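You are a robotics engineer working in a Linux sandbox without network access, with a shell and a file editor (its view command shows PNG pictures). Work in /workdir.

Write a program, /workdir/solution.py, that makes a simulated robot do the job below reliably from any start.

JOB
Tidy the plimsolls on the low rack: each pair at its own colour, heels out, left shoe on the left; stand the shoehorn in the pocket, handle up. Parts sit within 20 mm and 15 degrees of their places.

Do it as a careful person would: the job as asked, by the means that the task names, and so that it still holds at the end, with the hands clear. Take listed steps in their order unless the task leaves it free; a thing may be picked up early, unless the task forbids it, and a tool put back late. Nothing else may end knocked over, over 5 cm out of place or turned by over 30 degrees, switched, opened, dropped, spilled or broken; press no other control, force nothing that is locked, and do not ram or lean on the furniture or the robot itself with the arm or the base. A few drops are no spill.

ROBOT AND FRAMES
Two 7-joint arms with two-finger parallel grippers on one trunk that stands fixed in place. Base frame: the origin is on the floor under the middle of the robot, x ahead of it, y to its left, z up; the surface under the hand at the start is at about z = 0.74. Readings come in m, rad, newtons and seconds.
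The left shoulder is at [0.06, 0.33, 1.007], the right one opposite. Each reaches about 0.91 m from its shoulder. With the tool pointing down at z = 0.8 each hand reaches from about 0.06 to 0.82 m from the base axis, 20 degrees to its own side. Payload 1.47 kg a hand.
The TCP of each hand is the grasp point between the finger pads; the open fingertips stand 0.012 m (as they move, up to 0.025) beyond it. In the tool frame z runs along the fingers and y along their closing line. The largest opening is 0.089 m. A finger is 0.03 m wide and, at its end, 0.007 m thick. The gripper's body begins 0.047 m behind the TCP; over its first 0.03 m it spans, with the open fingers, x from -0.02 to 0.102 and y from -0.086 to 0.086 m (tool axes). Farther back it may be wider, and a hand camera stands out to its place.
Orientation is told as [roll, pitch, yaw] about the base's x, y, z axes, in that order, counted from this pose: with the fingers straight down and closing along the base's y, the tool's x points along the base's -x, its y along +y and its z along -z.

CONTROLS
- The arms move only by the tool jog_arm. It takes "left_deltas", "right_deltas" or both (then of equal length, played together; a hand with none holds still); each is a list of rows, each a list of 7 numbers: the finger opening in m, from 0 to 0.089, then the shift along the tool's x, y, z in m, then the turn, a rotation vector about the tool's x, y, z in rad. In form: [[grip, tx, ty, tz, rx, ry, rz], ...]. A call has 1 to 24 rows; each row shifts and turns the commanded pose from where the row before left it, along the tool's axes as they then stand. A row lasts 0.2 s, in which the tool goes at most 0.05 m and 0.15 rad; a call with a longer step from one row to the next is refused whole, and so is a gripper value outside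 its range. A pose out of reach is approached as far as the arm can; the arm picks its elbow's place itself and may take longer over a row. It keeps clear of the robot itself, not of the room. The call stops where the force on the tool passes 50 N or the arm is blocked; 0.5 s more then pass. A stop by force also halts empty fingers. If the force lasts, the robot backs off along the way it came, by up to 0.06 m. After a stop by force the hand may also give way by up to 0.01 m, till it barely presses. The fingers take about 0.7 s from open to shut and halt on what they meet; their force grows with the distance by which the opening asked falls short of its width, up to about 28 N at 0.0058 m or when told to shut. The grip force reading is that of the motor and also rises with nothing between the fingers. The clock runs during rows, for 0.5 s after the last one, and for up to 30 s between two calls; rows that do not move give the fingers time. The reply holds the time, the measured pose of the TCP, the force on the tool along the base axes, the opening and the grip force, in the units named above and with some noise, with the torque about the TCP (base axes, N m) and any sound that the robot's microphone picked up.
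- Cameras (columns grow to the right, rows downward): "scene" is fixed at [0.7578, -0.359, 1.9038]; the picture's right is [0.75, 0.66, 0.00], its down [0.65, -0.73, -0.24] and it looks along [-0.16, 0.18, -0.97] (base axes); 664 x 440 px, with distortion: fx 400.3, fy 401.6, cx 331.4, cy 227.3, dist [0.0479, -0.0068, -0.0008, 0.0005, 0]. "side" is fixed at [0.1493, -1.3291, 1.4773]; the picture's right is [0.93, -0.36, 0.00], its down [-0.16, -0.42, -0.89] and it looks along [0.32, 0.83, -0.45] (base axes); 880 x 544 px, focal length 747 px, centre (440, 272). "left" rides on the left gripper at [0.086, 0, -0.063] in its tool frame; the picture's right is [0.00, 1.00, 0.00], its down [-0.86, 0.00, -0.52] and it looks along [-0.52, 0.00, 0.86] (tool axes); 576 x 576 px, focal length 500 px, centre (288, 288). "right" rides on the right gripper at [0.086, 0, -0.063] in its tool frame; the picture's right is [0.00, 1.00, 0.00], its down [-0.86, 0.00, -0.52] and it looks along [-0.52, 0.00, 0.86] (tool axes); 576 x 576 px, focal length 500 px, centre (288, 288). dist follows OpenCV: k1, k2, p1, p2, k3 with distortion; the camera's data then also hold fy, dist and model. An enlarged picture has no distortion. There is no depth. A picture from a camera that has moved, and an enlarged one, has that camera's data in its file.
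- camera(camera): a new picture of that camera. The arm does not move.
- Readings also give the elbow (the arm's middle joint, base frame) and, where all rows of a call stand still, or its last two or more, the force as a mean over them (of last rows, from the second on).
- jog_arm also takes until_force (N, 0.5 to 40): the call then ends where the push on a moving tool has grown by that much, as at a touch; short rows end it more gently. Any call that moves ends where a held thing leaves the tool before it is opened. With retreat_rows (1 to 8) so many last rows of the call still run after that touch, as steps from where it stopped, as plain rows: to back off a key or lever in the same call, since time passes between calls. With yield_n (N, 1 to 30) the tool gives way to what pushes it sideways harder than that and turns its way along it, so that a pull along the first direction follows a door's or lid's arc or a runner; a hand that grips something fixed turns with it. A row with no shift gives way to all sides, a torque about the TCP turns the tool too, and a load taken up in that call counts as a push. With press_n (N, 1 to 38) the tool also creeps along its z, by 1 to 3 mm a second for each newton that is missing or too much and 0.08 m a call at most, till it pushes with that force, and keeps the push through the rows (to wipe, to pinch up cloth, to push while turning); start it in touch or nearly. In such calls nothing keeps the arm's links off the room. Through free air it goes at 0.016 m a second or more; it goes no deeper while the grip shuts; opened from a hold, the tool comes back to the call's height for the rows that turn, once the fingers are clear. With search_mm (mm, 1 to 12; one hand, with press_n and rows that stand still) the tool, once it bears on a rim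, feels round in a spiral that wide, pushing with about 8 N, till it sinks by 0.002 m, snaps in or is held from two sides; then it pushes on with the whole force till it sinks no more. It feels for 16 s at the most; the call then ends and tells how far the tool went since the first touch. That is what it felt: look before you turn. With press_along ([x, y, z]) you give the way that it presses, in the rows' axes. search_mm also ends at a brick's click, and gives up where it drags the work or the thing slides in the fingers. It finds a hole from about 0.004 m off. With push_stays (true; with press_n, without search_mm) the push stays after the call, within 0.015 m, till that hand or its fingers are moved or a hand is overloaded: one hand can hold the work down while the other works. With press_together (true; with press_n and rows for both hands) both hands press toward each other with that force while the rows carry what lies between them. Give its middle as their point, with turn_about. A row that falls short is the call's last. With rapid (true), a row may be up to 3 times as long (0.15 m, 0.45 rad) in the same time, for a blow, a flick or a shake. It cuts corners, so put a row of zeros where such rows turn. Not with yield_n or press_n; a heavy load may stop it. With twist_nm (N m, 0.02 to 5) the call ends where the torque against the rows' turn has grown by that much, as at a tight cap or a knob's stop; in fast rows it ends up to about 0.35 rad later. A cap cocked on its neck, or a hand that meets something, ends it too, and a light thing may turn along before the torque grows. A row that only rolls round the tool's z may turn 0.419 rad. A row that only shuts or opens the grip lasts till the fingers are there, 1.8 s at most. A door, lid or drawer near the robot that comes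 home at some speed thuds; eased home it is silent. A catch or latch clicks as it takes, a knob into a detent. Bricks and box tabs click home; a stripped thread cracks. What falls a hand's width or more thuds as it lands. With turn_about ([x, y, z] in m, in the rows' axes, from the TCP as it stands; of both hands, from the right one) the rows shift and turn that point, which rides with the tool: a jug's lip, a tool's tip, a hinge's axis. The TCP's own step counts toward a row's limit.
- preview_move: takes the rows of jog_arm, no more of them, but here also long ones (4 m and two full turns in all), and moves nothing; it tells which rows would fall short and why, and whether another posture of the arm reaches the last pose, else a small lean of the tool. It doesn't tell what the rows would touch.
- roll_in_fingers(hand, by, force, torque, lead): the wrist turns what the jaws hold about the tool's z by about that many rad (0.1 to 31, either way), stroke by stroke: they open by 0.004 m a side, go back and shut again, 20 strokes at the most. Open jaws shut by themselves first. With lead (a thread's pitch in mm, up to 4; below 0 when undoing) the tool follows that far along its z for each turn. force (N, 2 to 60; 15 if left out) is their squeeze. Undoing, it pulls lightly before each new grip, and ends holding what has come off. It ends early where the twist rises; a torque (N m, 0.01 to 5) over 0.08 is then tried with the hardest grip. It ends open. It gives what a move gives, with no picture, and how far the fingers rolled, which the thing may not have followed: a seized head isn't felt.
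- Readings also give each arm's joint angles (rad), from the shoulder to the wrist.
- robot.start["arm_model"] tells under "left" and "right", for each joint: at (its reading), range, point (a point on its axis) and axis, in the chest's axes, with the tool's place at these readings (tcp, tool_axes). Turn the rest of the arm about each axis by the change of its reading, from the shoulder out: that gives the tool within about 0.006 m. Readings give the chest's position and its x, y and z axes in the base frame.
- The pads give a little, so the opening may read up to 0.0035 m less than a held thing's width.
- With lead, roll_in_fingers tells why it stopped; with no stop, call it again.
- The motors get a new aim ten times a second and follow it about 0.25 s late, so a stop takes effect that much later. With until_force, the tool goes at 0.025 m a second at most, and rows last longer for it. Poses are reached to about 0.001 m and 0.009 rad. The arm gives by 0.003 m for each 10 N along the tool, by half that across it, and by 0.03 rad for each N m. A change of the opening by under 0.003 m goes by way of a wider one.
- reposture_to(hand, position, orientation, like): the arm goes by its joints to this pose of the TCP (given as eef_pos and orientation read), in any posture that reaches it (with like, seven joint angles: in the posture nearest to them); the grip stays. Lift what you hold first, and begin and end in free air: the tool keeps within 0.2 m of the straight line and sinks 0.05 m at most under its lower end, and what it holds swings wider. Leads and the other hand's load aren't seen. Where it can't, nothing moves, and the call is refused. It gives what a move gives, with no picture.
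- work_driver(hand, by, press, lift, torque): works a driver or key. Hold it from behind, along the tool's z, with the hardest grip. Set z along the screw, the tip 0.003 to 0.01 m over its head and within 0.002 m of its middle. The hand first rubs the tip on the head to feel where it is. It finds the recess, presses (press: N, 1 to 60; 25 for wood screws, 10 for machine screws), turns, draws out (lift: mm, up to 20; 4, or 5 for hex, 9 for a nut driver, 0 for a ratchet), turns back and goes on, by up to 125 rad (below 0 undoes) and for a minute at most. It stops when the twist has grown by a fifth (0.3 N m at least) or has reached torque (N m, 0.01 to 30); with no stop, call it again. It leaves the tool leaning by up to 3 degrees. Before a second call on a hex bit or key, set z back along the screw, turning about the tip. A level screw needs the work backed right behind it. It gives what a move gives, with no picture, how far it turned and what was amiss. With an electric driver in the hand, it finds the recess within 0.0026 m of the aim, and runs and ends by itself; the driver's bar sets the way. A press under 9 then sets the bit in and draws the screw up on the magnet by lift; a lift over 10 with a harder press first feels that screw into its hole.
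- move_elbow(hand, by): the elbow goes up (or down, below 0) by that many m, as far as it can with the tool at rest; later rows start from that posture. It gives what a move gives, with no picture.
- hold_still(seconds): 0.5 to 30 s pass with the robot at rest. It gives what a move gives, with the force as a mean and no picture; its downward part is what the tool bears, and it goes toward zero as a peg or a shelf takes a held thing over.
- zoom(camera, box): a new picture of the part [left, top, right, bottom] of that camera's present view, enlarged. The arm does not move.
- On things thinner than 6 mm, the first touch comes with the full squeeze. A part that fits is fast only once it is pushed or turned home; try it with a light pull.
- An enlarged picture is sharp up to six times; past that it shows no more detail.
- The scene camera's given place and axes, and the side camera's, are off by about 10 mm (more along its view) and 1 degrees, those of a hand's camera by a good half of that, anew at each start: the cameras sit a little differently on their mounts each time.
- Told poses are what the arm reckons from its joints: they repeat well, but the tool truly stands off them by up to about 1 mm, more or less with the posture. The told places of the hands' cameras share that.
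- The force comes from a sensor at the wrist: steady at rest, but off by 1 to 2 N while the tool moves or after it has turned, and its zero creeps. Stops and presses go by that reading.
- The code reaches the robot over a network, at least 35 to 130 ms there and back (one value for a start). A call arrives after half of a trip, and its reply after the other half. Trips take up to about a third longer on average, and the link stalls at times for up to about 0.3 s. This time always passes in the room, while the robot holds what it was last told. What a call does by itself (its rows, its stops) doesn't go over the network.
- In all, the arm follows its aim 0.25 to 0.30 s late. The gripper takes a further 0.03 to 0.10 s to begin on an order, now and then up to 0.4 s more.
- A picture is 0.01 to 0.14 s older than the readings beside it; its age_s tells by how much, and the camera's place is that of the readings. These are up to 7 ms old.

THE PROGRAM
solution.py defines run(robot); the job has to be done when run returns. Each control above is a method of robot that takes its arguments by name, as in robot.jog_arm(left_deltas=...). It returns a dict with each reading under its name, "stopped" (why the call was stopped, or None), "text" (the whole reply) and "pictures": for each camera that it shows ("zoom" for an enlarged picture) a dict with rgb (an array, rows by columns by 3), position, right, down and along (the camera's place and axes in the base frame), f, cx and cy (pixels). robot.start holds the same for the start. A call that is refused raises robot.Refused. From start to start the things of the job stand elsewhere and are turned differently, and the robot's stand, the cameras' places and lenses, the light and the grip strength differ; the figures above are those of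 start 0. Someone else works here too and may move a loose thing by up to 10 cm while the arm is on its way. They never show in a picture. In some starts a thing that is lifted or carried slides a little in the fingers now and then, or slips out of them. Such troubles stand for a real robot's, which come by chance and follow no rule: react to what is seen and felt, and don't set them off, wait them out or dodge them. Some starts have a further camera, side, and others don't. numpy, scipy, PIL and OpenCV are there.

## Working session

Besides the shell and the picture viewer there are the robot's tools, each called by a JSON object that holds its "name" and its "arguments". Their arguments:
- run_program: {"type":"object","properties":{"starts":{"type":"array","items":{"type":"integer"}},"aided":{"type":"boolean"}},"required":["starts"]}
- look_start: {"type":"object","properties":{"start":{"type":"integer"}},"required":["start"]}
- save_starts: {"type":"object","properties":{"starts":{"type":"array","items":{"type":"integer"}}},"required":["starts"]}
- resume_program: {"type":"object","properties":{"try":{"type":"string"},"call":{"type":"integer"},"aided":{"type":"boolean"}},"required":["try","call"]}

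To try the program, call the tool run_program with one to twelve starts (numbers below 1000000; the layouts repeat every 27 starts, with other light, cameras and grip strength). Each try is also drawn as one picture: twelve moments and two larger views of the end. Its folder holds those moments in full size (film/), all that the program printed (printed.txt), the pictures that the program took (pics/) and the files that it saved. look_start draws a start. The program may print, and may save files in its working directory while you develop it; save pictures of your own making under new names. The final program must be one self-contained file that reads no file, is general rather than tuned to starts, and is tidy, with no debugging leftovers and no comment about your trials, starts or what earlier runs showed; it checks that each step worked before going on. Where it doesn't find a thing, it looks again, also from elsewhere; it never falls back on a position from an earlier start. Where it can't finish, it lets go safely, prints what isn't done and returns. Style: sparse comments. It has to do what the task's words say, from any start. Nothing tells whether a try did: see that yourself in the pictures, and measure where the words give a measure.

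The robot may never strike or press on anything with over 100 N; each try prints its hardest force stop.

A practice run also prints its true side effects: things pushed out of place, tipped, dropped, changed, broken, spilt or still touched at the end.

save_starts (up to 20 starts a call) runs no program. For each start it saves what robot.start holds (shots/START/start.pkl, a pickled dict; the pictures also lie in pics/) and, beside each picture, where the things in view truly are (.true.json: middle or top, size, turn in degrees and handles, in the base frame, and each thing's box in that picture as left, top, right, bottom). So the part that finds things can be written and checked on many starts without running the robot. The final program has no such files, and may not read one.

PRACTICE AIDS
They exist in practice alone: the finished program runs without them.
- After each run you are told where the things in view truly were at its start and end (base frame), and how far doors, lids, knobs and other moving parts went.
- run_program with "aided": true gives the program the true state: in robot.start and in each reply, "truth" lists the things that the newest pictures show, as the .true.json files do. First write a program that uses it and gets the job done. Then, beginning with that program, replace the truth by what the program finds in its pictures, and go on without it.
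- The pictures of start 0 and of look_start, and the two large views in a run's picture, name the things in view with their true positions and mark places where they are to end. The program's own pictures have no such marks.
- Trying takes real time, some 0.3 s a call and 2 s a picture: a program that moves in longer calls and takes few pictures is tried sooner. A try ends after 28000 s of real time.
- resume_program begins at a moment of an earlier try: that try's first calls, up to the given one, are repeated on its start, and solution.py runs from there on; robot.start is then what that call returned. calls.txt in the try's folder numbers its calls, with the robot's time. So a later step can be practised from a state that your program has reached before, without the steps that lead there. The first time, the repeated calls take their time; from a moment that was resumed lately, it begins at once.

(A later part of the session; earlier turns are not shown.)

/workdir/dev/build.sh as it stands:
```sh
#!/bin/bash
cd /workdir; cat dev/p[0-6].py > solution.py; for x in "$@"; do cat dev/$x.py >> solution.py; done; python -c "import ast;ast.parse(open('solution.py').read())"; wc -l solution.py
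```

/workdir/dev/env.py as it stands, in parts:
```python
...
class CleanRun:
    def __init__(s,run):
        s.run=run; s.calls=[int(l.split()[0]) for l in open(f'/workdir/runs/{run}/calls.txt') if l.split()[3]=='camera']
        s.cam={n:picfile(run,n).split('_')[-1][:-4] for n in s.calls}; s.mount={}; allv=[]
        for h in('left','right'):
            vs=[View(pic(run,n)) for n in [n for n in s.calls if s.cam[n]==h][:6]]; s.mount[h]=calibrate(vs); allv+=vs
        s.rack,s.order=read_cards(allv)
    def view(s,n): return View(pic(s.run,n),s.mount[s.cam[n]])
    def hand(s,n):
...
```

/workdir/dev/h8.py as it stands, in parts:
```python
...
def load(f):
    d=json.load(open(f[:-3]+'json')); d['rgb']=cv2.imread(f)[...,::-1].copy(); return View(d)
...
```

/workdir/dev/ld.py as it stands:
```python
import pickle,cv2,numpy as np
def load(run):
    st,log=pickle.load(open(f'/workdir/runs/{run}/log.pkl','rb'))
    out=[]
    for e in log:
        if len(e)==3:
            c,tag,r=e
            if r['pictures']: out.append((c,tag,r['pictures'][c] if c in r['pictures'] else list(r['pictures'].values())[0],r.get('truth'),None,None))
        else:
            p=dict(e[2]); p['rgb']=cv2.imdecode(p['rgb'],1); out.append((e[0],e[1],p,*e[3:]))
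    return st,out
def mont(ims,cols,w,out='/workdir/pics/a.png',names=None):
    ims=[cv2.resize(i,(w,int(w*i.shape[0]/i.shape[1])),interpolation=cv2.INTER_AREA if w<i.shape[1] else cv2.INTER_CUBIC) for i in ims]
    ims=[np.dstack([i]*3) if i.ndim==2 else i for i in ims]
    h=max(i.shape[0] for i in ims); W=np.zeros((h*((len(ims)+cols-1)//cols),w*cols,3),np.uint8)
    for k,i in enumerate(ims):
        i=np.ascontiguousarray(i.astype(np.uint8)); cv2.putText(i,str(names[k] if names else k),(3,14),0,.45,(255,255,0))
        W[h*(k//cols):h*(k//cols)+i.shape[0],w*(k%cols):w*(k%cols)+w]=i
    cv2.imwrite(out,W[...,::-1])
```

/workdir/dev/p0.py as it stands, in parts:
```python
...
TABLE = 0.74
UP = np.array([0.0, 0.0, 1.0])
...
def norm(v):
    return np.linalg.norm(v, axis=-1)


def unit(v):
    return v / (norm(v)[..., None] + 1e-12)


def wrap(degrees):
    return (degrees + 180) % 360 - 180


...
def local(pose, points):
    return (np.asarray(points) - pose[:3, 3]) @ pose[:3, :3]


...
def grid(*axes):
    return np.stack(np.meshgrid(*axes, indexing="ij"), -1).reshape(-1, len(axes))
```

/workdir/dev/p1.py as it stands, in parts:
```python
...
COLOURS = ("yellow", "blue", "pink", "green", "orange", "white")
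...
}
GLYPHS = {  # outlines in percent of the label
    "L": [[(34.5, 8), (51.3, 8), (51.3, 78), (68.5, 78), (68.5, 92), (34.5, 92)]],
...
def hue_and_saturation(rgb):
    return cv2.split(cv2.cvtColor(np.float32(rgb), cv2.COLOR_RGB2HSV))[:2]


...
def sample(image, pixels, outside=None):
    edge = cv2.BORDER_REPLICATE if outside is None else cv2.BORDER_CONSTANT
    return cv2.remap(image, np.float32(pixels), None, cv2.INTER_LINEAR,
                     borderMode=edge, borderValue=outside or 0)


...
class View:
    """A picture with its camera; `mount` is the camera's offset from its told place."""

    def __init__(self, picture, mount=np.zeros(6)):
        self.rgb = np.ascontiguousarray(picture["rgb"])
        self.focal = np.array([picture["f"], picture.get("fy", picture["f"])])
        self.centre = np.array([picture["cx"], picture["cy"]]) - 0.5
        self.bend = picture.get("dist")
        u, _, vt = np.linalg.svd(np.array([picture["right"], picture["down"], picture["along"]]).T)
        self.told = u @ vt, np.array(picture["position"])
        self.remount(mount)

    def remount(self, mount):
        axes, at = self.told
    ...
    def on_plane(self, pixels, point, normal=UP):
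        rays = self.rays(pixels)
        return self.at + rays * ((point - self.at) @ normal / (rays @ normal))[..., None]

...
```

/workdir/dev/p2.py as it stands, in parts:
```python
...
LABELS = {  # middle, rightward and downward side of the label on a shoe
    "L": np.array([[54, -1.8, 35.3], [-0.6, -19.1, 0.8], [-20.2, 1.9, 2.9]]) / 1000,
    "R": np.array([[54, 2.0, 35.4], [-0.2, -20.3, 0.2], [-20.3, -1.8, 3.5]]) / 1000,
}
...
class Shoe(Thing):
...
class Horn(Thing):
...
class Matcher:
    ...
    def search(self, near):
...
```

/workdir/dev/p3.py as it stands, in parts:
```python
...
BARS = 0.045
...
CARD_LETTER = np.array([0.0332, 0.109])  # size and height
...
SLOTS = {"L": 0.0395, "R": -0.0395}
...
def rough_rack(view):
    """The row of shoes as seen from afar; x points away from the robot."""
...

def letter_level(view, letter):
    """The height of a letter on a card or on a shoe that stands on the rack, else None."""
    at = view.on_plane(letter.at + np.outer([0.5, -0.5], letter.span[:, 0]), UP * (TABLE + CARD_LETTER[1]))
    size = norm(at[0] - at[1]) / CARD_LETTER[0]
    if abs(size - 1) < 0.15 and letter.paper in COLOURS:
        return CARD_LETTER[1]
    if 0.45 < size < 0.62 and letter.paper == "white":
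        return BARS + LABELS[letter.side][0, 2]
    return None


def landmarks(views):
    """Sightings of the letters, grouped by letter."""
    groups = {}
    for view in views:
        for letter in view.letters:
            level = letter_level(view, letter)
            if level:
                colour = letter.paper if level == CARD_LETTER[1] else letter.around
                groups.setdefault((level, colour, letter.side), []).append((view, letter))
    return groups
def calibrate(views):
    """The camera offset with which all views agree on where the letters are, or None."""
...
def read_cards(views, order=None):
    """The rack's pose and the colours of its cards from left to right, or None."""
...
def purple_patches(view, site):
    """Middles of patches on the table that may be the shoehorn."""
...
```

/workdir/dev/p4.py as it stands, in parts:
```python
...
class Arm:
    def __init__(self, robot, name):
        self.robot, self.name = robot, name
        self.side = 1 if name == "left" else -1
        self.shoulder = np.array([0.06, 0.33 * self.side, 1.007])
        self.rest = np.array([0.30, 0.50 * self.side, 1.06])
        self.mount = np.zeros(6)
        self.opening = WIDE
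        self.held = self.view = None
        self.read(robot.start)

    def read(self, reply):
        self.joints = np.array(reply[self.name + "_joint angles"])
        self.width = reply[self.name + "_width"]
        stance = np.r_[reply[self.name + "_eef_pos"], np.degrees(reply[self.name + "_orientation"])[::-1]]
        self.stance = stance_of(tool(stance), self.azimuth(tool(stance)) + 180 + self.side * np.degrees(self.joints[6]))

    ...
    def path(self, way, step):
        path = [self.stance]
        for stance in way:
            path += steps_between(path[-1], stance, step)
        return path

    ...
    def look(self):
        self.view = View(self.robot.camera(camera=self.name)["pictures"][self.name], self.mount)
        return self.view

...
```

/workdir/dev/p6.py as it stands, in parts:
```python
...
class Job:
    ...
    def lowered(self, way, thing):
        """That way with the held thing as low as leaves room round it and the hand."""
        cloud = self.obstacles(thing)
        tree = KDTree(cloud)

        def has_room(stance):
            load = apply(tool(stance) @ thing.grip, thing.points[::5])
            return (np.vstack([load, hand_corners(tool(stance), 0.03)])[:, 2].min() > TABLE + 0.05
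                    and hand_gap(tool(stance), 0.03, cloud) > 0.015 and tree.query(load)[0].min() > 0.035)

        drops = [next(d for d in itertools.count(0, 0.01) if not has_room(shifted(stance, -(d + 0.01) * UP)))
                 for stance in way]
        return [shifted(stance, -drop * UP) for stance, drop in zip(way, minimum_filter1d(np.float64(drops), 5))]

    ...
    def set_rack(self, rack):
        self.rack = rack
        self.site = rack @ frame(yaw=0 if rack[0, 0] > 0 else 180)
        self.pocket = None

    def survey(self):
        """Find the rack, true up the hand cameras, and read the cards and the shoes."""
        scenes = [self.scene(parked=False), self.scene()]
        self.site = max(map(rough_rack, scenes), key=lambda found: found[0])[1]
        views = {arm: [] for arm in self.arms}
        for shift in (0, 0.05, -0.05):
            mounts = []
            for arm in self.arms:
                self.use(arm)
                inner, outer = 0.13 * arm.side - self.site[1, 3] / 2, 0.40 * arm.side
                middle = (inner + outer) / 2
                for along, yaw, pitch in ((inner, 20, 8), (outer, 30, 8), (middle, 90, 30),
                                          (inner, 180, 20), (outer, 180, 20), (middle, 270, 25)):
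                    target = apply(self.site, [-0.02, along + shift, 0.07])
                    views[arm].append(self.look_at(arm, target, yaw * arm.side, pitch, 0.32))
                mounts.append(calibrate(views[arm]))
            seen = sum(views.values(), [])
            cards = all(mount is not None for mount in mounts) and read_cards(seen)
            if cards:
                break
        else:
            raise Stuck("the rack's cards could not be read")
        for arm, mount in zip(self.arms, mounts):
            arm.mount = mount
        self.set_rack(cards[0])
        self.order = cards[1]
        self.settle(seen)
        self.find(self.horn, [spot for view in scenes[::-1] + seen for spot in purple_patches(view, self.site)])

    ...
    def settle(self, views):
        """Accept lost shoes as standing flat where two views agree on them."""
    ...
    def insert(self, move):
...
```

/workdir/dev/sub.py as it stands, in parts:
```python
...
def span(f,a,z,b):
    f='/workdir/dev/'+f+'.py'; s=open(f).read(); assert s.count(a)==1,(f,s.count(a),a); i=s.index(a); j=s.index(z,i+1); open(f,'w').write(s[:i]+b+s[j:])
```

{"name": "save_starts", "arguments": {"starts": [900041,900042,900043,900044,900045,900046,900047,900048,900049,900050,900051,900052,900053,900054,900055,900056,900057,900058,900059,900060]}}

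```text
shots/900041: start.pkl, pics/000_scene.true.json, pics/000_right.true.json, pics/000_left.true.json, pics/000_side.true.json
shots/900042: start.pkl, pics/000_scene.true.json, pics/000_right.true.json, pics/000_left.true.json, pics/000_side.true.json
shots/900043: start.pkl, pics/000_scene.true.json, pics/000_right.true.json, pics/000_left.true.json, pics/000_side.true.json
shots/900044: start.pkl, pics/000_scene.true.json, pics/000_right.true.json, pics/000_left.true.json, pics/000_side.true.json
shots/900045: start.pkl, pics/000_scene.true.json, pics/000_right.true.json, pics/000_left.true.json, pics/000_side.true.json
shots/900046: start.pkl, pics/000_scene.true.json, pics/000_right.true.json, pics/000_left.true.json, pics/000_side.true.json
shots/900047: start.pkl, pics/000_scene.true.json, pics/000_right.true.json, pics/000_left.true.json, pics/000_side.true.json
shots/900048: start.pkl, pics/000_scene.true.json, pics/000_right.true.json, pics/000_left.true.json, pics/000_side.true.json
shots/900049: start.pkl, pics/000_scene.true.json, pics/000_right.true.json, pics/000_left.true.json, pics/000_side.true.json
shots/900050: start.pkl, pics/000_scene.true.json, pics/000_right.true.json, pics/000_left.true.json, pics/000_side.true.json
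shots/900051: start.pkl, pics/000_scene.true.json, pics/000_right.true.json, pics/000_left.true.json, pics/000_side.true.json
shots/900052: start.pkl, pics/000_scene.true.json, pics/000_right.true.json, pics/000_left.true.json, pics/000_side.true.json
shots/900053: start.pkl, pics/000_scene.true.json, pics/000_right.true.json, pics/000_left.true.json, pics/000_side.true.json
shots/900054: start.pkl, pics/000_scene.true.json, pics/000_right.true.json, pics/000_left.true.json, pics/000_side.true.json
shots/900055: start.pkl, pics/000_scene.true.json, pics/000_right.true.json, pics/000_left.true.json, pics/000_side.true.json
shots/900056: start.pkl, pics/000_scene.true.json, pics/000_right.true.json, pics/000_left.true.json, pics/000_side.true.json
shots/900057: start.pkl, pics/000_scene.true.json, pics/000_right.true.json, pics/000_left.true.json, pics/000_side.true.json
shots/900058: start.pkl, pics/000_scene.true.json, pics/000_right.true.json, pics/000_left.true.json, pics/000_side.true.json
shots/900059: start.pkl, pics/000_scene.true.json, pics/000_right.true.json, pics/000_left.true.json, pics/000_side.true.json
shots/900060: start.pkl, pics/000_scene.true.json, pics/000_right.true.json, pics/000_left.true.json, pics/000_side.true.json
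```

{"name": "save_starts", "arguments": {"starts": [900061,900062,900063,900064,900065,900066,900067,900068,900069,900070,900071,900072,900073,900074,900075,900076,900077,900078,900079,900080]}}

```text
shots/900061: start.pkl, pics/000_scene.true.json, pics/000_right.true.json, pics/000_left.true.json, pics/000_side.true.json
shots/900062: start.pkl, pics/000_scene.true.json, pics/000_right.true.json, pics/000_left.true.json, pics/000_side.true.json
shots/900063: start.pkl, pics/000_scene.true.json, pics/000_right.true.json, pics/000_left.true.json, pics/000_side.true.json
shots/900064: start.pkl, pics/000_scene.true.json, pics/000_right.true.json, pics/000_left.true.json, pics/000_side.true.json
shots/900065: start.pkl, pics/000_scene.true.json, pics/000_right.true.json, pics/000_left.true.json, pics/000_side.true.json
shots/900066: start.pkl, pics/000_scene.true.json, pics/000_right.true.json, pics/000_left.true.json, pics/000_side.true.json
shots/900067: start.pkl, pics/000_scene.true.json, pics/000_right.true.json, pics/000_left.true.json, pics/000_side.true.json
shots/900068: start.pkl, pics/000_scene.true.json, pics/000_right.true.json, pics/000_left.true.json, pics/000_side.true.json
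shots/900069: start.pkl, pics/000_scene.true.json, pics/000_right.true.json, pics/000_left.true.json, pics/000_side.true.json
shots/900070: start.pkl, pics/000_scene.true.json, pics/000_right.true.json, pics/000_left.true.json, pics/000_side.true.json
shots/900071: start.pkl, pics/000_scene.true.json, pics/000_right.true.json, pics/000_left.true.json, pics/000_side.true.json
shots/900072: start.pkl, pics/000_scene.true.json, pics/000_right.true.json, pics/000_left.true.json, pics/000_side.true.json
shots/900073: start.pkl, pics/000_scene.true.json, pics/000_right.true.json, pics/000_left.true.json, pics/000_side.true.json
shots/900074: start.pkl, pics/000_scene.true.json, pics/000_right.true.json, pics/000_left.true.json, pics/000_side.true.json
shots/900075: start.pkl, pics/000_scene.true.json, pics/000_right.true.json, pics/000_left.true.json, pics/000_side.true.json
shots/900076: start.pkl, pics/000_scene.true.json, pics/000_right.true.json, pics/000_left.true.json, pics/000_side.true.json
shots/900077: start.pkl, pics/000_scene.true.json, pics/000_right.true.json, pics/000_left.true.json, pics/000_side.true.json
shots/900078: start.pkl, pics/000_scene.true.json, pics/000_right.true.json, pics/000_left.true.json, pics/000_side.true.json
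shots/900079: start.pkl, pics/000_scene.true.json, pics/000_right.true.json, pics/000_left.true.json, pics/000_side.true.json
shots/900080: start.pkl, pics/000_scene.true.json, pics/000_right.true.json, pics/000_left.true.json, pics/000_side.true.json
```

{"name": "save_starts", "arguments": {"starts": [900081,900082,900083,900084,900085,900086,900087,900088,900089,900090,900091,900092,900093,900094,900095,900096,900097,900098,900099,900100]}}

```text
shots/900081: start.pkl, pics/000_scene.true.json, pics/000_right.true.json, pics/000_left.true.json, pics/000_side.true.json
shots/900082: start.pkl, pics/000_scene.true.json, pics/000_right.true.json, pics/000_left.true.json, pics/000_side.true.json
shots/900083: start.pkl, pics/000_scene.true.json, pics/000_right.true.json, pics/000_left.true.json, pics/000_side.true.json
shots/900084: start.pkl, pics/000_scene.true.json, pics/000_right.true.json, pics/000_left.true.json, pics/000_side.true.json
shots/900085: start.pkl, pics/000_scene.true.json, pics/000_right.true.json, pics/000_left.true.json, pics/000_side.true.json
shots/900086: start.pkl, pics/000_scene.true.json, pics/000_right.true.json, pics/000_left.true.json, pics/000_side.true.json
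shots/900087: start.pkl, pics/000_scene.true.json, pics/000_right.true.json, pics/000_left.true.json, pics/000_side.true.json
shots/900088: start.pkl, pics/000_scene.true.json, pics/000_right.true.json, pics/000_left.true.json, pics/000_side.true.json
shots/900089: start.pkl, pics/000_scene.true.json, pics/000_right.true.json, pics/000_left.true.json, pics/000_side.true.json
shots/900090: start.pkl, pics/000_scene.true.json, pics/000_right.true.json, pics/000_left.true.json, pics/000_side.true.json
shots/900091: start.pkl, pics/000_scene.true.json, pics/000_right.true.json, pics/000_left.true.json, pics/000_side.true.json
shots/900092: start.pkl, pics/000_scene.true.json, pics/000_right.true.json, pics/000_left.true.json, pics/000_side.true.json
shots/900093: start.pkl, pics/000_scene.true.json, pics/000_right.true.json, pics/000_left.true.json, pics/000_side.true.json
shots/900094: start.pkl, pics/000_scene.true.json, pics/000_right.true.json, pics/000_left.true.json, pics/000_side.true.json
shots/900095: start.pkl, pics/000_scene.true.json, pics/000_right.true.json, pics/000_left.true.json, pics/000_side.true.json
shots/900096: start.pkl, pics/000_scene.true.json, pics/000_right.true.json, pics/000_left.true.json, pics/000_side.true.json
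shots/900097: start.pkl, pics/000_scene.true.json, pics/000_right.true.json, pics/000_left.true.json, pics/000_side.true.json
shots/900098: start.pkl, pics/000_scene.true.json, pics/000_right.true.json, pics/000_left.true.json, pics/000_side.true.json
shots/900099: start.pkl, pics/000_scene.true.json, pics/000_right.true.json, pics/000_left.true.json, pics/000_side.true.json
shots/900100: start.pkl, pics/000_scene.true.json, pics/000_right.true.json, pics/000_left.true.json, pics/000_side.true.json
```

```bash
cd /workdir/dev && cat > r4.py <<'E'
from env import *
rows=[]
for f in sorted(glob.glob('/workdir/shots/*/pics/000_*.png')+glob.glob('/workdir/runs/0[23][0-35]_*/pics/000_*.png')):
    if 'side' in f: continue
    rgb=cv2.imread(f)[...,::-1].copy(); h,s=hue_and_saturation(cv2.GaussianBlur(rgb,(0,0),1)); m=((h>325)|(h<12))&(s>.2)&(rgb.max(2)>60)
    c=np.median(rgb[m],0); rows.append((f,c[0]/c[1],c[2]/c[1],c[0],(rgb.max(2)>250).mean(),rgb))
ims=[];names=[]
for kind in('scene','hand'):
    rs=[r for r in rows if ('scene' in r[0])==(kind=='scene')]
    a=np.array([r[1:5] for r in rs]); print(kind,len(a)); print(np.percentile(a,[0,1,5,50,95,99,100],axis=0))
    for k,sg in((0,1),(0,-1),(2,1),(3,-1)):
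        for i in np.argsort(sg*a[:,k])[:4]:
            ims.append(cv2.resize(rs[i][5],(200,200))); names.append(re.findall(r'(\d+)/pics/000_(.)',rs[i][0])[0]); print(kind,k,sg,names[-1],a[i])
mont(ims,8,160,names=[''.join(n) for n in names])
E
python r4.py
```

```text
scene 203
[[  1.9286   0.9    108.       0.    ]
 [  1.9873   0.9155 108.       0.    ]
 [  2.0676   0.9347 117.       0.    ]
 [  2.1774   0.9808 137.       0.0006]
 [  2.2871   1.0306 165.       0.024 ]
 [  2.3453   1.0447 170.       0.0444]
 [  2.4138   1.0857 177.       0.0614]]
scene 0 1 ('900011', 's') [  1.9286   1.0857 135.       0.0163]
scene 0 1 ('21035', 's') [  1.987    0.987  153.       0.0218]
scene 0 1 ('21035', 's') [  1.987    0.987  153.       0.0218]
scene 0 1 ('15740', 's') [  2.       0.9863 146.       0.0009]
scene 0 -1 ('900062', 's') [  2.4138   0.9138 140.       0.    ]
scene 0 -1 ('900040', 's') [  2.3818   0.9818 131.       0.0002]
scene 0 -1 ('30023', 's') [  2.3455   0.9273 129.       0.0006]
scene 0 -1 ('61015', 's') [  2.3396   1.     124.       0.    ]
scene 2 1 ('25', 's') [  2.2041   1.     108.       0.    ]
scene 2 1 ('25', 's') [  2.2041   1.     108.       0.    ]
scene 2 1 ('25', 's') [  2.2041   1.     108.       0.    ]
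scene 2 1 ('45007', 's') [  2.2979   1.     108.       0.    ]
scene 3 -1 ('80', 's') [  2.1139   0.9873 167.       0.0614]
scene 3 -1 ('80', 's') [  2.1139   0.9873 167.       0.0614]
scene 3 -1 ('900085', 's') [  2.0345   0.9885 177.       0.0445]
scene 3 -1 ('900004', 's') [  2.1585   0.9634 177.       0.04  ]
hand 406
[[  1.5488   0.9024 114.       0.    ]
 [  1.9768   0.926  117.05     0.    ]
 [  2.0125   0.9421 122.       0.    ]
 [  2.1586   0.9844 144.       0.0006]
 [  2.3488   1.0305 174.75     0.0051]
 [  2.4424   1.0483 189.6      0.0135]
 [  2.5397   1.1707 200.       0.0227]]
hand 0 1 ('53003', 'l') [  1.5488   1.1707 127.       0.0225]
hand 0 1 ('900047', 'l') [  1.9375   1.05   155.       0.006 ]
hand 0 1 ('17', 'l') [  1.9655   0.977  171.       0.001 ]
hand 0 1 ('26016', 'l') [  1.9706   0.9559 134.       0.    ]
hand 0 -1 ('900091', 'r') [  2.5397   0.9365 160.       0.0004]
hand 0 -1 ('134', 'l') [  2.5357   0.9107 142.       0.    ]
hand 0 -1 ('900073', 'r') [  2.5    0.95 150.     0.  ]
hand 0 -1 ('15170', 'r') [  2.4561   0.9298 140.       0.    ]
hand 2 1 ('56006', 'r') [  2.28     0.98   114.       0.0012]
hand 2 1 ('900024', 'r') [  2.2941   1.     117.       0.    ]
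hand 2 1 ('2', 'l') [  1.9831   0.9831 117.       0.    ]
hand 2 1 ('2', 'l') [  1.9831   0.9831 117.       0.    ]
hand 3 -1 ('6011', 'r') [  2.1605   1.     175.       0.0227]
hand 3 -1 ('53003', 'l') [  1.5488   1.1707 127.       0.0225]
hand 3 -1 ('14980', 'r') [  2.0833   1.0208 200.       0.0208]
hand 3 -1 ('900051', 'r') [  2.1839   1.0115 190.       0.0184]
```

View /workdir/pics/a.png

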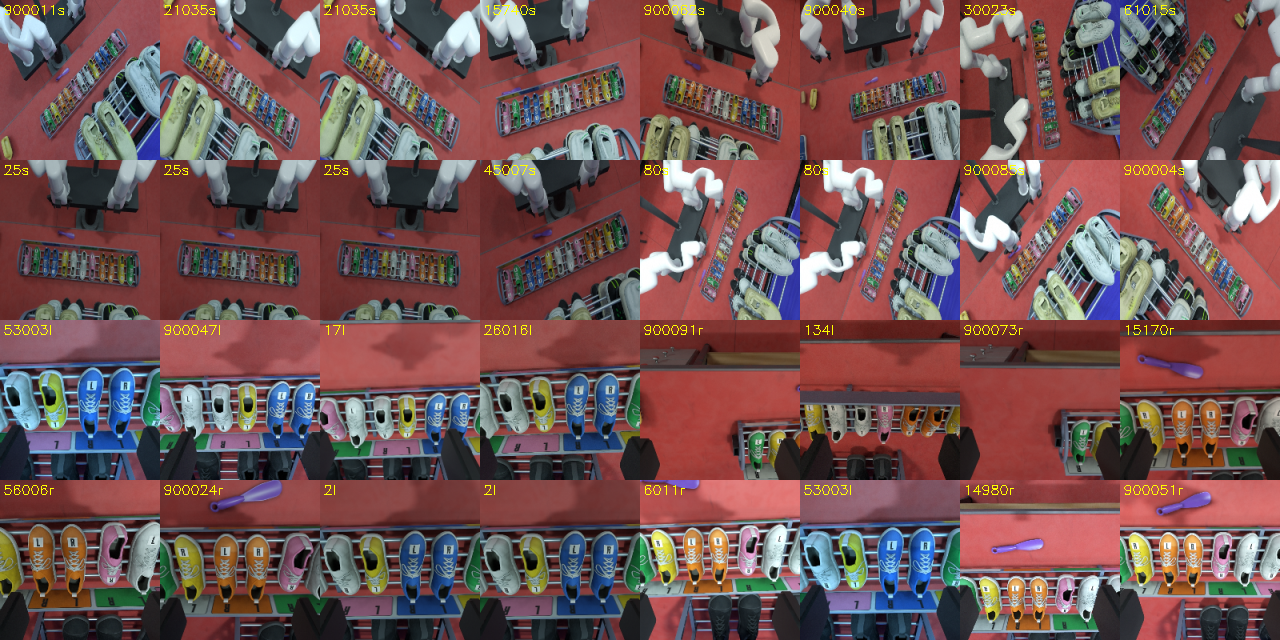

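```bash
cd /workdir/dev && cat > r5.py <<'E'
from env import *
import pickle
casts=pickle.load(open('casts.pkl','rb'))
def table(rgb):
    rgb=cv2.GaussianBlur(rgb,(0,0),2); h,s=hue_and_saturation(rgb); m=(abs(wrap(h+10))<25)&(s>.2)&(rgb.max(2)>60)
    c=np.float32(rgb[m]); return np.median(c/c[:,:1],0)
A=[];B=[];P=[]
for (run,h),paper in casts.items():
    fs=sorted((f for f in glob.glob(f'/workdir/runs/{run}/pics/*{h}.png')),key=lambda f:int(os.path.basename(f).split('_')[0]))[:7]
    ims=[cv2.imread(f)[...,::-1].copy() for f in fs]
    A.append(table(ims[0])); B.append(table(np.vstack(ims))); P.append(paper)
    if '53003' in run: print(A[-1],B[-1],paper)
A,B,P=map(np.array,(A,B,P))
print(np.median(A,0),np.median(B,0))
for T in(np.ones_like(A),A,B):
    c=P*np.median(T,0)/T; c=c/c[:,1:2]; print(np.percentile(c[:,[0,2]],[0,2,10,50,90,98,100],axis=0).T)
E
python r5.py
```

```text
[1.     0.6529 0.7552] [1.     0.6555 0.7576] [0.7006 1.     1.0692]
[1.     0.4654 0.4423] [1.     0.4696 0.4459] [0.9365 1.     0.9782]
[1.     0.4674 0.464 ] [1.     0.4777 0.4708]
[[0.7006 0.8646 0.9023 0.9198 0.9611 0.9846 1.0372]
 [0.9462 0.9526 0.9731 1.0024 1.0308 1.0445 1.0692]]
[[0.8447 0.8726 0.8849 0.9211 0.9721 0.9985 1.0109]
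 [0.9176 0.9706 0.9939 1.0095 1.021  1.0243 1.0263]]
[[0.8678 0.8735 0.8848 0.9202 0.9669 0.9869 1.0045]
 [0.9118 0.9798 0.9892 1.002  1.0153 1.0208 1.0265]]
```

```bash
cd /workdir && grep -n "class View\|def letter_level\|def calibrate\|class Arm\|def survey\|^TINTS" dev/p*.py && python - <<'E'
import sys; sys.path.insert(0,'dev'); from sub import *
import glob
def anysub(old,new):
    fs=[f for f in glob.glob('dev/p[0-6].py') if old in open(f).read()]
    assert len(fs)==1,(old,fs); sub(fs[0][4:-3],old,new)
anysub('''    """A picture with its camera; `mount` is the camera's offset from its told place."""

    def __init__(self, picture, mount=np.zeros(6)):
        self.rgb = np.ascontiguousarray(picture["rgb"])
''','''    """A picture with its camera; `mount` is the camera's offset from its told place, `gains` undo its cast."""

    def __init__(self, picture, mount=np.zeros(6), gains=np.ones(3)):
        self.picture = picture
        self.rgb = np.ascontiguousarray(np.minimum(picture["rgb"] * gains + 0.5, 255), np.uint8)
''')
anysub('''GLYPHS = {''','''PAPER = np.array([0.92, 1.0, 1.0])
GLYPHS = {''')
anysub('''def letter_level(view, letter):
    """The height of a letter on a card or on a shoe that stands on the rack, else None."""
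    at = view.on_plane(letter.at + np.outer([0.5, -0.5], letter.span[:, 0]), UP * (TABLE + CARD_LETTER[1]))
    size = norm(at[0] - at[1]) / CARD_LETTER[0]
    if abs(size - 1) < 0.15 and letter.paper in COLOURS:
        return CARD_LETTER[1]
    if 0.45 < size < 0.62 and letter.paper == "white":
        return BARS + LABELS[letter.side][0, 2]
    return None

''','''def letter_level(view, letter):
    """The height of a letter on a card or on a shoe that stands on the rack, else 0."""
    at = view.on_plane(letter.at + np.outer([0.5, -0.5], letter.span[:, 0]), UP * (TABLE + CARD_LETTER[1]))
    size = norm(at[0] - at[1]) / CARD_LETTER[0]
    if abs(size - 1) < 0.15:
        return CARD_LETTER[1]
    return BARS + LABELS[letter.side][0, 2] if 0.45 < size < 0.62 else 0


def white_balance(views):
    """The channel gains that give the shoes' labels the tint of paper."""
    spots = grid(*[np.linspace(-0.35, 0.35, 15)] * 2)[None]
    labels = [sample(view.picture["rgb"], letter.at + spots @ letter.span.T)[0]
              for view in views for letter in view.letters if 0 < letter_level(view, letter) < CARD_LETTER[1]]
    shades = np.vstack([200 * PAPER, *labels])
    shades = shades[(shades.min(1) > 90) & (shades.max(1) < 248)]
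    gains = PAPER / np.median(unit(shades), 0)
    return gains / gains.min()

''')
anysub('''        self.mount = np.zeros(6)
''','''        self.mount, self.gains = np.zeros(6), np.ones(3)
''')
anysub('''["pictures"][self.name], self.mount)''','''["pictures"][self.name], self.mount, self.gains)''')
anysub('''                mounts.append(calibrate(views[arm]))
''','''                arm.gains = white_balance(views[arm])
                views[arm] = [View(view.picture, gains=arm.gains) for view in views[arm]]
                mounts.append(calibrate(views[arm]))
''')
s=open('dev/env.py').read()
s=s.replace("s.mount={}; allv=[]","s.mount={}; s.gains={}; allv=[]").replace("[:6]]; s.mount[h]=calibrate(vs)","[:6]]; s.gains[h]=white_balance(vs); vs=[View(v.picture,gains=s.gains[h]) for v in vs]; s.mount[h]=calibrate(vs)").replace("s.mount[s.cam[n]])","s.mount[s.cam[n]],s.gains[s.cam[n]])")
open('dev/env.py','w').write(s)
E
cd dev; cat > r6.py <<'E'
from env import *
import pickle
casts=pickle.load(open('casts.pkl','rb'))
runs=sorted({r for r,h in casts})
CAST=[None,np.array([.82,1.1,1.3]),np.array([1.2,1,.85]),np.array([.7,1.05,1.3])]
k=int(sys.argv[1])
for run in runs[::1 if k==0 else 3]:
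    fs=sorted((f for f in glob.glob(f'/workdir/runs/{run}/pics/*.png') if not os.path.basename(f).startswith('000')),key=lambda f:int(os.path.basename(f).split('_')[0]))
    allv=[];o=[]
    for h in('left','right'):
        ps=[]
        for f in [f for f in fs if f.endswith(h+'.png')][:6]:
            d=json.load(open(f[:-3]+'json')); d['rgb']=cv2.imread(f)[...,::-1].copy()
            if k: d['rgb']=np.uint8(np.minimum(d['rgb']*CAST[k],255))
            ps.append(d)
        g=white_balance(list(map(View,ps))); vs=[View(p,gains=g) for p in ps]; m=calibrate(vs); allv+=vs
        c=casts[run,h]*g*(CAST[k] if k else 1); o.append(((c/c[1])[[0,2]].round(2).tolist(),m is not None))
    cards=read_cards(allv)
    j=Job.__new__(Job); j.shoes={(c,k):Shoe(c,k) for c in COLOURS for k in SLOTS}; j.horn=Horn(); j.things=[*j.shoes.values(),j.horn]
    if cards: j.order=cards[1]; j.set_rack(cards[0]); j.settle(allv)
    print(run[9:],o,cards and tuple(cards[1])==COLOURS,[s.name for s in j.shoes.values() if s.lost])
E
python r6.py 0 > o1 & (python r6.py 1; python r6.py 2; python r6.py 3) > o2; wait; cat o1 | cut -c1-120; echo; grep -c "True \[\]" o2; grep -v "True \[\]" o2
```

```text
dev/p1.py:4:TINTS = {  # hue in degrees, saturation
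dev/p1.py:82:class View:
dev/p3.py:46:def letter_level(view, letter):
dev/p3.py:69:def calibrate(views):
dev/p4.py:77:class Arm:
dev/p6.py:126:    def survey(self):
1085 [([0.92, 1.0], True), ([0.92, 1.0], True)] True []
2114 [([0.92, 1.0], True), ([0.92, 1.0], True)] True []
3060 [([0.92, 1.0], True), ([0.92, 1.0], True)] True []
4036 [([0.92, 1.0], True), ([0.92, 1.0], True)] True []
5065 [([0.92, 1.0], True), ([0.92, 1.0], True)] True []
6011 [([0.92, 1.0], True), ([0.93, 1.0], True)] True []
7065 [([0.92, 1.0], True), ([0.92, 1.0], True)] True []
8012 [([0.92, 1.0], True), ([0.92, 1.0], True)] True []
10990 [([0.92, 1.0], True), ([0.92, 1.0], True)] True ['white R plimsoll']
11370 [([0.92, 1.0], True), ([0.92, 1.0], True)] True []
11750 [([0.92, 1.0], True), ([0.92, 1.0], True)] True []
12130 [([0.92, 1.0], True), ([0.92, 1.0], True)] True []
13080 [([0.92, 1.0], True), ([0.92, 1.0], True)] True []
13460 [([0.92, 1.0], True), ([0.92, 1.0], True)] True []
14030 [([0.92, 1.0], True), ([0.92, 1.0], True)] True []
14790 [([0.92, 1.0], True), ([0.92, 1.0], True)] True []
14980 [([0.92, 1.0], True), ([0.93, 0.96], True)] True ['white R plimsoll']
15170 [([0.92, 1.0], True), ([0.93, 1.0], True)] True []
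15550 [([0.92, 1.0], True), ([0.92, 1.0], True)] None ['yellow L plimsoll', 'yellow R plimsoll', 'blue L plimsoll', 'blu
15740 [([0.92, 0.99], True), ([0.92, 1.0], True)] True []
20007 [([0.92, 1.0], True), ([0.92, 1.0], True)] True []
21035 [([0.92, 1.0], True), ([0.92, 1.0], True)] True ['white R plimsoll']
22036 [([0.92, 1.0], True), ([0.92, 1.0], True)] True []
23010 [([0.92, 1.0], True), ([0.92, 1.0], True)] True []
24013 [([0.92, 1.0], True), ([0.92, 1.0], True)] True []
25013 [([0.92, 1.0], True), ([0.92, 1.0], True)] True []
26016 [([0.92, 1.0], True), ([0.93, 1.0], True)] True []
27019 [([0.92, 1.0], True), ([0.92, 1.0], True)] True ['white R plimsoll']
28023 [([0.92, 1.0], True), ([0.92, 1.0], True)] True ['white R plimsoll']
29023 [([0.92, 1.0], True), ([0.92, 1.0], True)] True []
30023 [([0.92, 1.0], True), ([0.92, 1.0], True)] True []
31001 [([0.92, 1.0], True), ([0.92, 1.0], True)] True []
21035 [([0.92, 1.0], True), ([0.92, 1.0], True)] True ['white R plimsoll']
27019 [([0.92, 1.0], True), ([0.92, 1.0], True)] True ['white R plimsoll']
40001 [([0.92, 1.0], True), ([0.92, 1.0], True)] True ['white R plimsoll']
41003 [([0.92, 1.0], True), ([0.92, 1.0], True)] True []
42011 [([0.92, 1.0], True), ([0.92, 1.0], True)] True []
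43017 [([0.92, 1.0], True), ([0.92, 1.0], True)] True []
44021 [([0.92, 1.0], True), ([0.92, 1.0], True)] True []
45007 [([0.92, 1.0], True), ([0.92, 1.0], True)] True []
46007 [([0.92, 1.0], True), ([0.92, 1.0], True)] True []
47013 [([0.92, 1.0], True), ([0.92, 1.0], True)] True []
50002 [([0.92, 0.99], True), ([0.92, 1.0], True)] True []
51002 [([0.95, 1.0], True), ([0.92, 1.0], True)] True []
52002 [([0.92, 1.0], True), ([0.92, 1.0], True)] True []
53003 [([0.93, 0.94], True), ([0.92, 1.0], True)] True []
54004 [([0.92, 1.0], True), ([0.92, 1.0], True)] True []
55005 [([0.92, 1.0], True), ([0.92, 1.0], True)] True []
56006 [([0.92, 1.0], True), ([0.92, 1.0], True)] True []
57008 [([0.92, 1.0], True), ([0.93, 1.0], True)] True []
58009 [([0.92, 1.0], True), ([0.92, 1.0], True)] True ['white R plimsoll']
59011 [([0.92, 1.0], True), ([0.92, 1.0], True)] True ['white R plimsoll']
60013 [([0.92, 1.0], True), ([0.92, 1.0], True)] True []
61015 [([0.92, 1.0], True), ([0.92, 1.0], True)] True []

40
4036 [([0.93, 1.0], True), ([0.93, 1.0], True)] True ['white L plimsoll']
15550 [([0.92, 1.0], True), ([0.92, 1.0], True)] None ['yellow L plimsoll', 'yellow R plimsoll', 'blue L plimsoll', 'blue R plimsoll', 'pink L plimsoll', 'pink R plimsoll', 'green L plimsoll', 'green R plimsoll', 'orange L plimsoll', 'orange R plimsoll', 'white L plimsoll', 'white R plimsoll']
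27019 [([0.94, 1.0], True), ([0.94, 1.0], True)] True ['white R plimsoll']
27019 [([0.94, 1.0], True), ([0.94, 1.0], True)] True ['white R plimsoll']
59011 [([0.92, 1.08], True), ([0.94, 1.03], True)] True ['white R plimsoll']
15550 [([0.92, 1.0], True), ([0.92, 1.0], True)] None ['yellow L plimsoll', 'yellow R plimsoll', 'blue L plimsoll', 'blue R plimsoll', 'pink L plimsoll', 'pink R plimsoll', 'green L plimsoll', 'green R plimsoll', 'orange L plimsoll', 'orange R plimsoll', 'white L plimsoll', 'white R plimsoll']
27019 [([0.92, 1.0], True), ([0.92, 1.0], True)] True ['white R plimsoll']
27019 [([0.92, 1.0], True), ([0.92, 1.0], True)] True ['white R plimsoll']
59011 [([0.93, 1.0], True), ([0.93, 1.0], True)] True ['white R plimsoll']
4036 [([0.93, 1.0], True), ([0.93, 1.0], True)] True ['white L plimsoll']
15550 [([0.92, 1.0], True), ([0.92, 1.0], True)] None ['yellow L plimsoll', 'yellow R plimsoll', 'blue L plimsoll', 'blue R plimsoll', 'pink L plimsoll', 'pink R plimsoll', 'green L plimsoll', 'green R plimsoll', 'orange L plimsoll', 'orange R plimsoll', 'white L plimsoll', 'white R plimsoll']
27019 [([0.94, 1.0], True), ([0.94, 0.99], True)] True ['white R plimsoll']
27019 [([0.94, 1.0], True), ([0.94, 0.99], True)] True ['white R plimsoll']
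59011 [([0.93, 1.1], True), ([0.93, 1.06], True)] True ['white R plimsoll']
```

```bash
cd /workdir/dev; cat > r7.py <<'E'
from env import *
run='025_start15550'
fs=sorted((f for f in glob.glob(f'/workdir/runs/{run}/pics/*.png') if not os.path.basename(f).startswith('000')),key=lambda f:int(os.path.basename(f).split('_')[0]))
print([os.path.basename(f)[:-4] for f in fs[:30]])
allv=[]
for h in('left','right'):
    ps=[]
    for f in [f for f in fs if f.endswith(h+'.png')][:6]:
        d=json.load(open(f[:-3]+'json')); d['rgb']=cv2.imread(f)[...,::-1].copy(); ps.append(d)
    for g in(np.ones(3),white_balance(list(map(View,ps)))):
        vs=[View(p,gains=g) for p in ps]
        print(h,{k[1:]:len(v) for k,v in landmarks(vs).items() if k[0]==CARD_LETTER[1]})
    allv+=vs
mont([v.rgb for v in allv],4,300)
E
python r7.py
cat > r8.py <<'E'
from env import *
import pickle
CAST=[np.ones(3),np.array([.82,1.1,1.3]),np.array([1.2,1,.85])]
for s in sorted(glob.glob('/workdir/shots/9000*'))[int(sys.argv[1])::2]:
    st=pickle.load(open(s+'/start.pkl','rb')); tr=json.load(open(s+'/pics/000_scene.true.json'))
    tr=tr if isinstance(tr,list) else tr.get('things',tr)
    rk=[t for t in tr if 'low' in t['name']][0]; hn=[t for t in tr if 'shoehorn' in t['name']]
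    o=[]
    for c in CAST[:3 if int(s[-2:])%5==0 else 1]:
        v=View(st['pictures']['scene'],gains=c); sc,site=rough_rack(v)
        pp=purple_patches(v,site)
        o.append((round(sc,2),(local(site,rk['centre'])[:2]*1000).round().astype(int).tolist(),len(pp),bool(hn) and any(norm(p-hn[0]['centre'])<.06 for p in pp)))
    print(s[-6:],int(s[-6:])%27,o)
E
python r8.py 0 > o1 & python r8.py 1 > o2; wait; cat o1 o2 | sed 's/np.float32//g; s/np.float64//g' | sort | cut -c1-170 | awk 'length>70'; cat o1 o2 | python -c "
import sys,re
for l in sys.stdin:
    a=list(map(int,re.search(r'\[(-?\d+), (-?\d+)\]',l).groups()))
    if max(map(abs,a))>50: print('far',l.strip()[:80])"
```

```text
['001_scene', '005_scene', '007_left', '010_left', '012_left', '015_left', '017_left', '020_left', '024_right', '026_right', '029_right', '031_right', '034_right', '036_right', '042_left', '045_left', '047_left', '050_left', '052_left', '055_left', '060_right', '063_right', '065_right', '068_right', '070_right', '073_right', '075_right', '078_right', '080_right', '087_left']
left {('orange', 'L'): 3, ('orange', 'R'): 4, ('white', 'L'): 3, ('green', 'R'): 1, ('white', 'R'): 1}
left {('orange', 'L'): 3, ('orange', 'R'): 4, ('white', 'L'): 3, ('green', 'R'): 1, ('white', 'R'): 1}
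right {('pink', 'R'): 1, ('pink', 'L'): 2, ('yellow', 'R'): 1, ('yellow', 'L'): 1}
right {('pink', 'R'): 1, ('pink', 'L'): 2, ('yellow', 'R'): 1, ('yellow', 'L'): 1}
900005 14 [((1.65), [11, 10], 1, True), ((1.1), [22, 20], 1, True), ((1.53), [11, 80], 1, False)]
900010 19 [((1.61), [7, 14], 1, True), ((1.13), [-11, 17], 1, True), ((1.47), [-3, 14], 1, True)]
900015 24 [((1.74), [2, -6], 1, True), ((0.93), [43, 168], 1, True), ((1.65), [2, -6], 1, True)]
900020 2 [((1.71), [-5, 35], 1, True), ((1.05), [7, 54], 1, True), ((1.55), [-5, 45], 1, True)]
900025 7 [((1.68), [6, 18], 1, True), ((1.24), [23, 30], 1, True), ((1.47), [6, 98], 0, False)]
900030 12 [((1.65), [19, -20], 1, True), ((1.07), [21, 119], 1, True), ((1.55), [19, -20], 1, False)]
900035 17 [((1.73), [0, 13], 1, True), ((0.92), [-12, 25], 1, True), ((1.66), [-2, 13], 0, False)]
900040 22 [((1.78), [-5, 5], 1, True), ((1.29), [-3, 13], 2, True), ((1.54), [-5, 5], 0, False)]
900045 0 [((1.63), [15, -13], 1, True), ((0.99), [81, 201], 2, True), ((1.49), [-5, -13], 0, False)]
900050 5 [((1.75), [-18, 42], 1, True), ((1.1), [-5, 112], 1, True), ((1.64), [-18, 52], 1, True)]
900055 10 [((1.61), [16, 0], 1, True), ((0.94), [-21, 114], 1, True), ((1.51), [-7, -8], 1, True)]
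900060 15 [((1.64), [-26, 1], 1, True), ((1.05), [-6, 21], 1, True), ((1.51), [-26, 1], 0, False)]
900065 20 [((1.61), [8, -11], 1, True), ((1.13), [-33, 40], 1, True), ((1.46), [-13, 70], 0, False)]
900070 25 [((1.59), [-6, 44], 1, True), ((1.01), [144, -212], 1, True), ((1.55), [24, 44], 1, True)]
900075 3 [((1.75), [-20, -21], 1, True), ((0.96), [-20, 168], 1, True), ((1.6), [-20, -21], 1, True)]
900080 8 [((1.69), [-24, -13], 1, True), ((1.01), [10, 90], 1, True), ((1.6), [-24, -13], 1, True)]
900085 13 [((1.78), [-5, 7], 1, True), ((0.9), [15, 58], 1, True), ((1.62), [-5, 7], 0, False)]
900090 18 [((1.6), [-32, -13], 1, True), ((1.43), [-32, 27], 1, True), ((1.36), [-32, 87], 0, False)]
900095 23 [((1.54), [-31, 24], 1, True), ((1.21), [-43, 35], 1, True), ((1.47), [-31, 24], 0, False)]
far 900053 8 [(np.float32(1.7), [-4, 67], 1, True)]
far 900059 14 [(np.float32(1.64), [10, 121], 1, True)]
far 900016 25 [(np.float32(1.66), [16, 54], 1, True)]
```

View /workdir/pics/a.png

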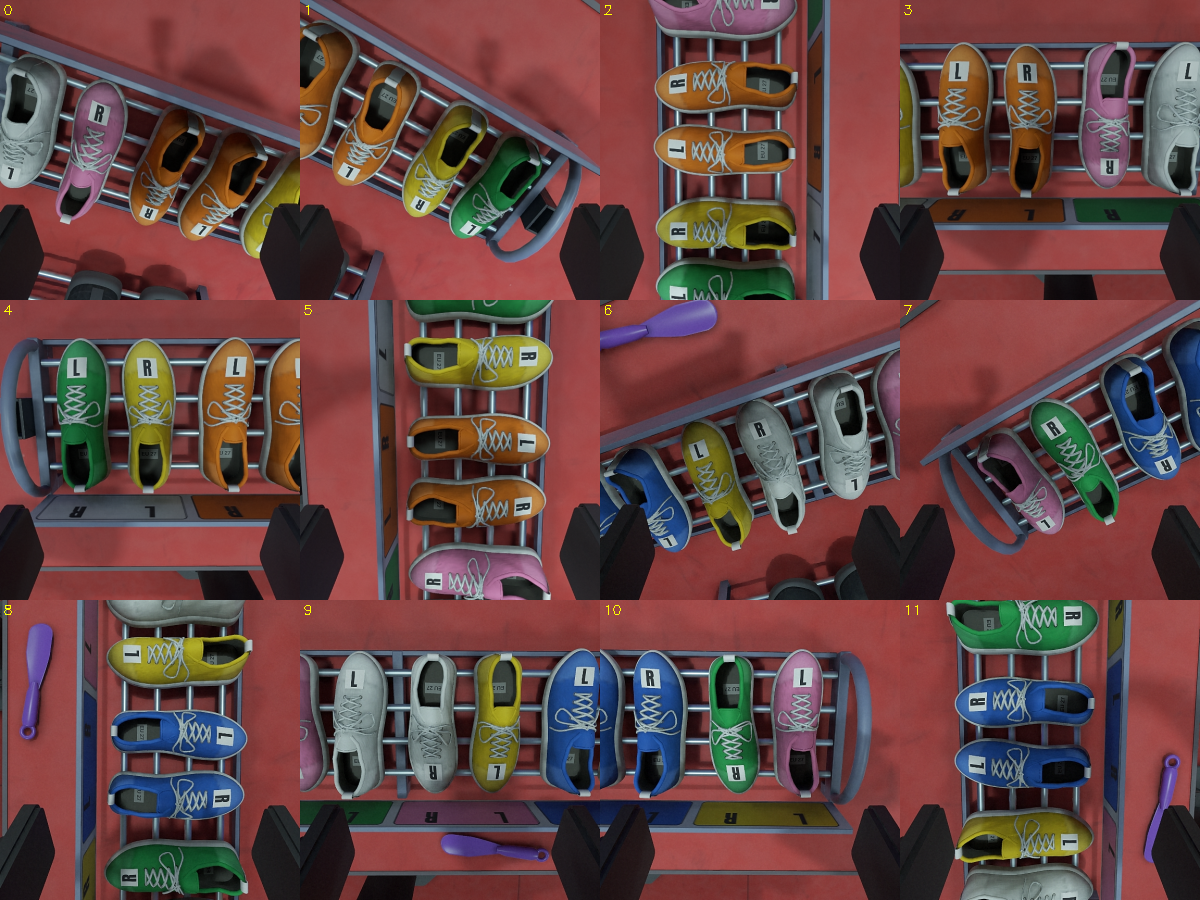

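```bash
cd /workdir/dev; cat > r9.py <<'E'
from env import *
runs=sorted(os.path.basename(r) for r in glob.glob('/workdir/runs/*') if os.path.basename(r)[:3]>='020' and int(r.split('start')[-1])%27>24 and os.path.exists(r+'/pics/001_scene.png'))
done=set(); ims=[]
for run in runs[::-1]:
    if run[4:] in done: continue
    done.add(run[4:])
    fs=sorted((f for f in glob.glob(f'/workdir/runs/{run}/pics/*.png') if not os.path.basename(f).startswith('000')),key=lambda f:int(os.path.basename(f).split('_')[0]))
    allv=[]
    for h in('left','right'):
        ps=[]
        for f in [f for f in fs if f.endswith(h+'.png')][:6]:
            d=json.load(open(f[:-3]+'json')); d['rgb']=cv2.imread(f)[...,::-1].copy(); ps.append(d)
        g=white_balance(list(map(View,ps))); vs=[View(p,gains=g) for p in ps]; calibrate(vs); allv+=vs
    c=Counter()
    for k,v in landmarks(allv).items():
        if k[0]==CARD_LETTER[1]: c[k[1]]+=len(v)
    print(run,[c[k] for k in COLOURS],bool(read_cards(allv)))
    if '15550' in run: ims=[allv[i].rgb[350:480] for i in(3,9,10)]
mont(ims,1,1152)
E
python r9.py
```

```text
033_start51002 [4, 5, 3, 3, 3, 2] True
033_start50002 [2, 2, 2, 2, 3, 2] True
032_start46007 [4, 6, 2, 2, 1, 2] True
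032_start45007 [2, 3, 3, 2, 6, 4] True
032_start42011 [4, 7, 2, 2, 2, 2] True
030_start30023 [4, 7, 3, 3, 2, 3] True
030_start29023 [3, 1, 4, 1, 6, 3] True
027_start15550 [2, 1, 4, 1, 7, 4] True
025_start15740 [4, 5, 2, 2, 2, 2] True
024_start80 [4, 5, 2, 3, 3, 2] True
023_start25 [2, 0, 2, 1, 3, 3] False
022_start79 [2, 5, 4, 2, 2, 2] True
022_start134 [4, 7, 2, 3, 4, 4] True
022_start133 [2, 2, 3, 3, 3, 3] True
022_start107 [3, 6, 2, 4, 4, 4] True
022_start106 [2, 1, 2, 3, 3, 2] True
```

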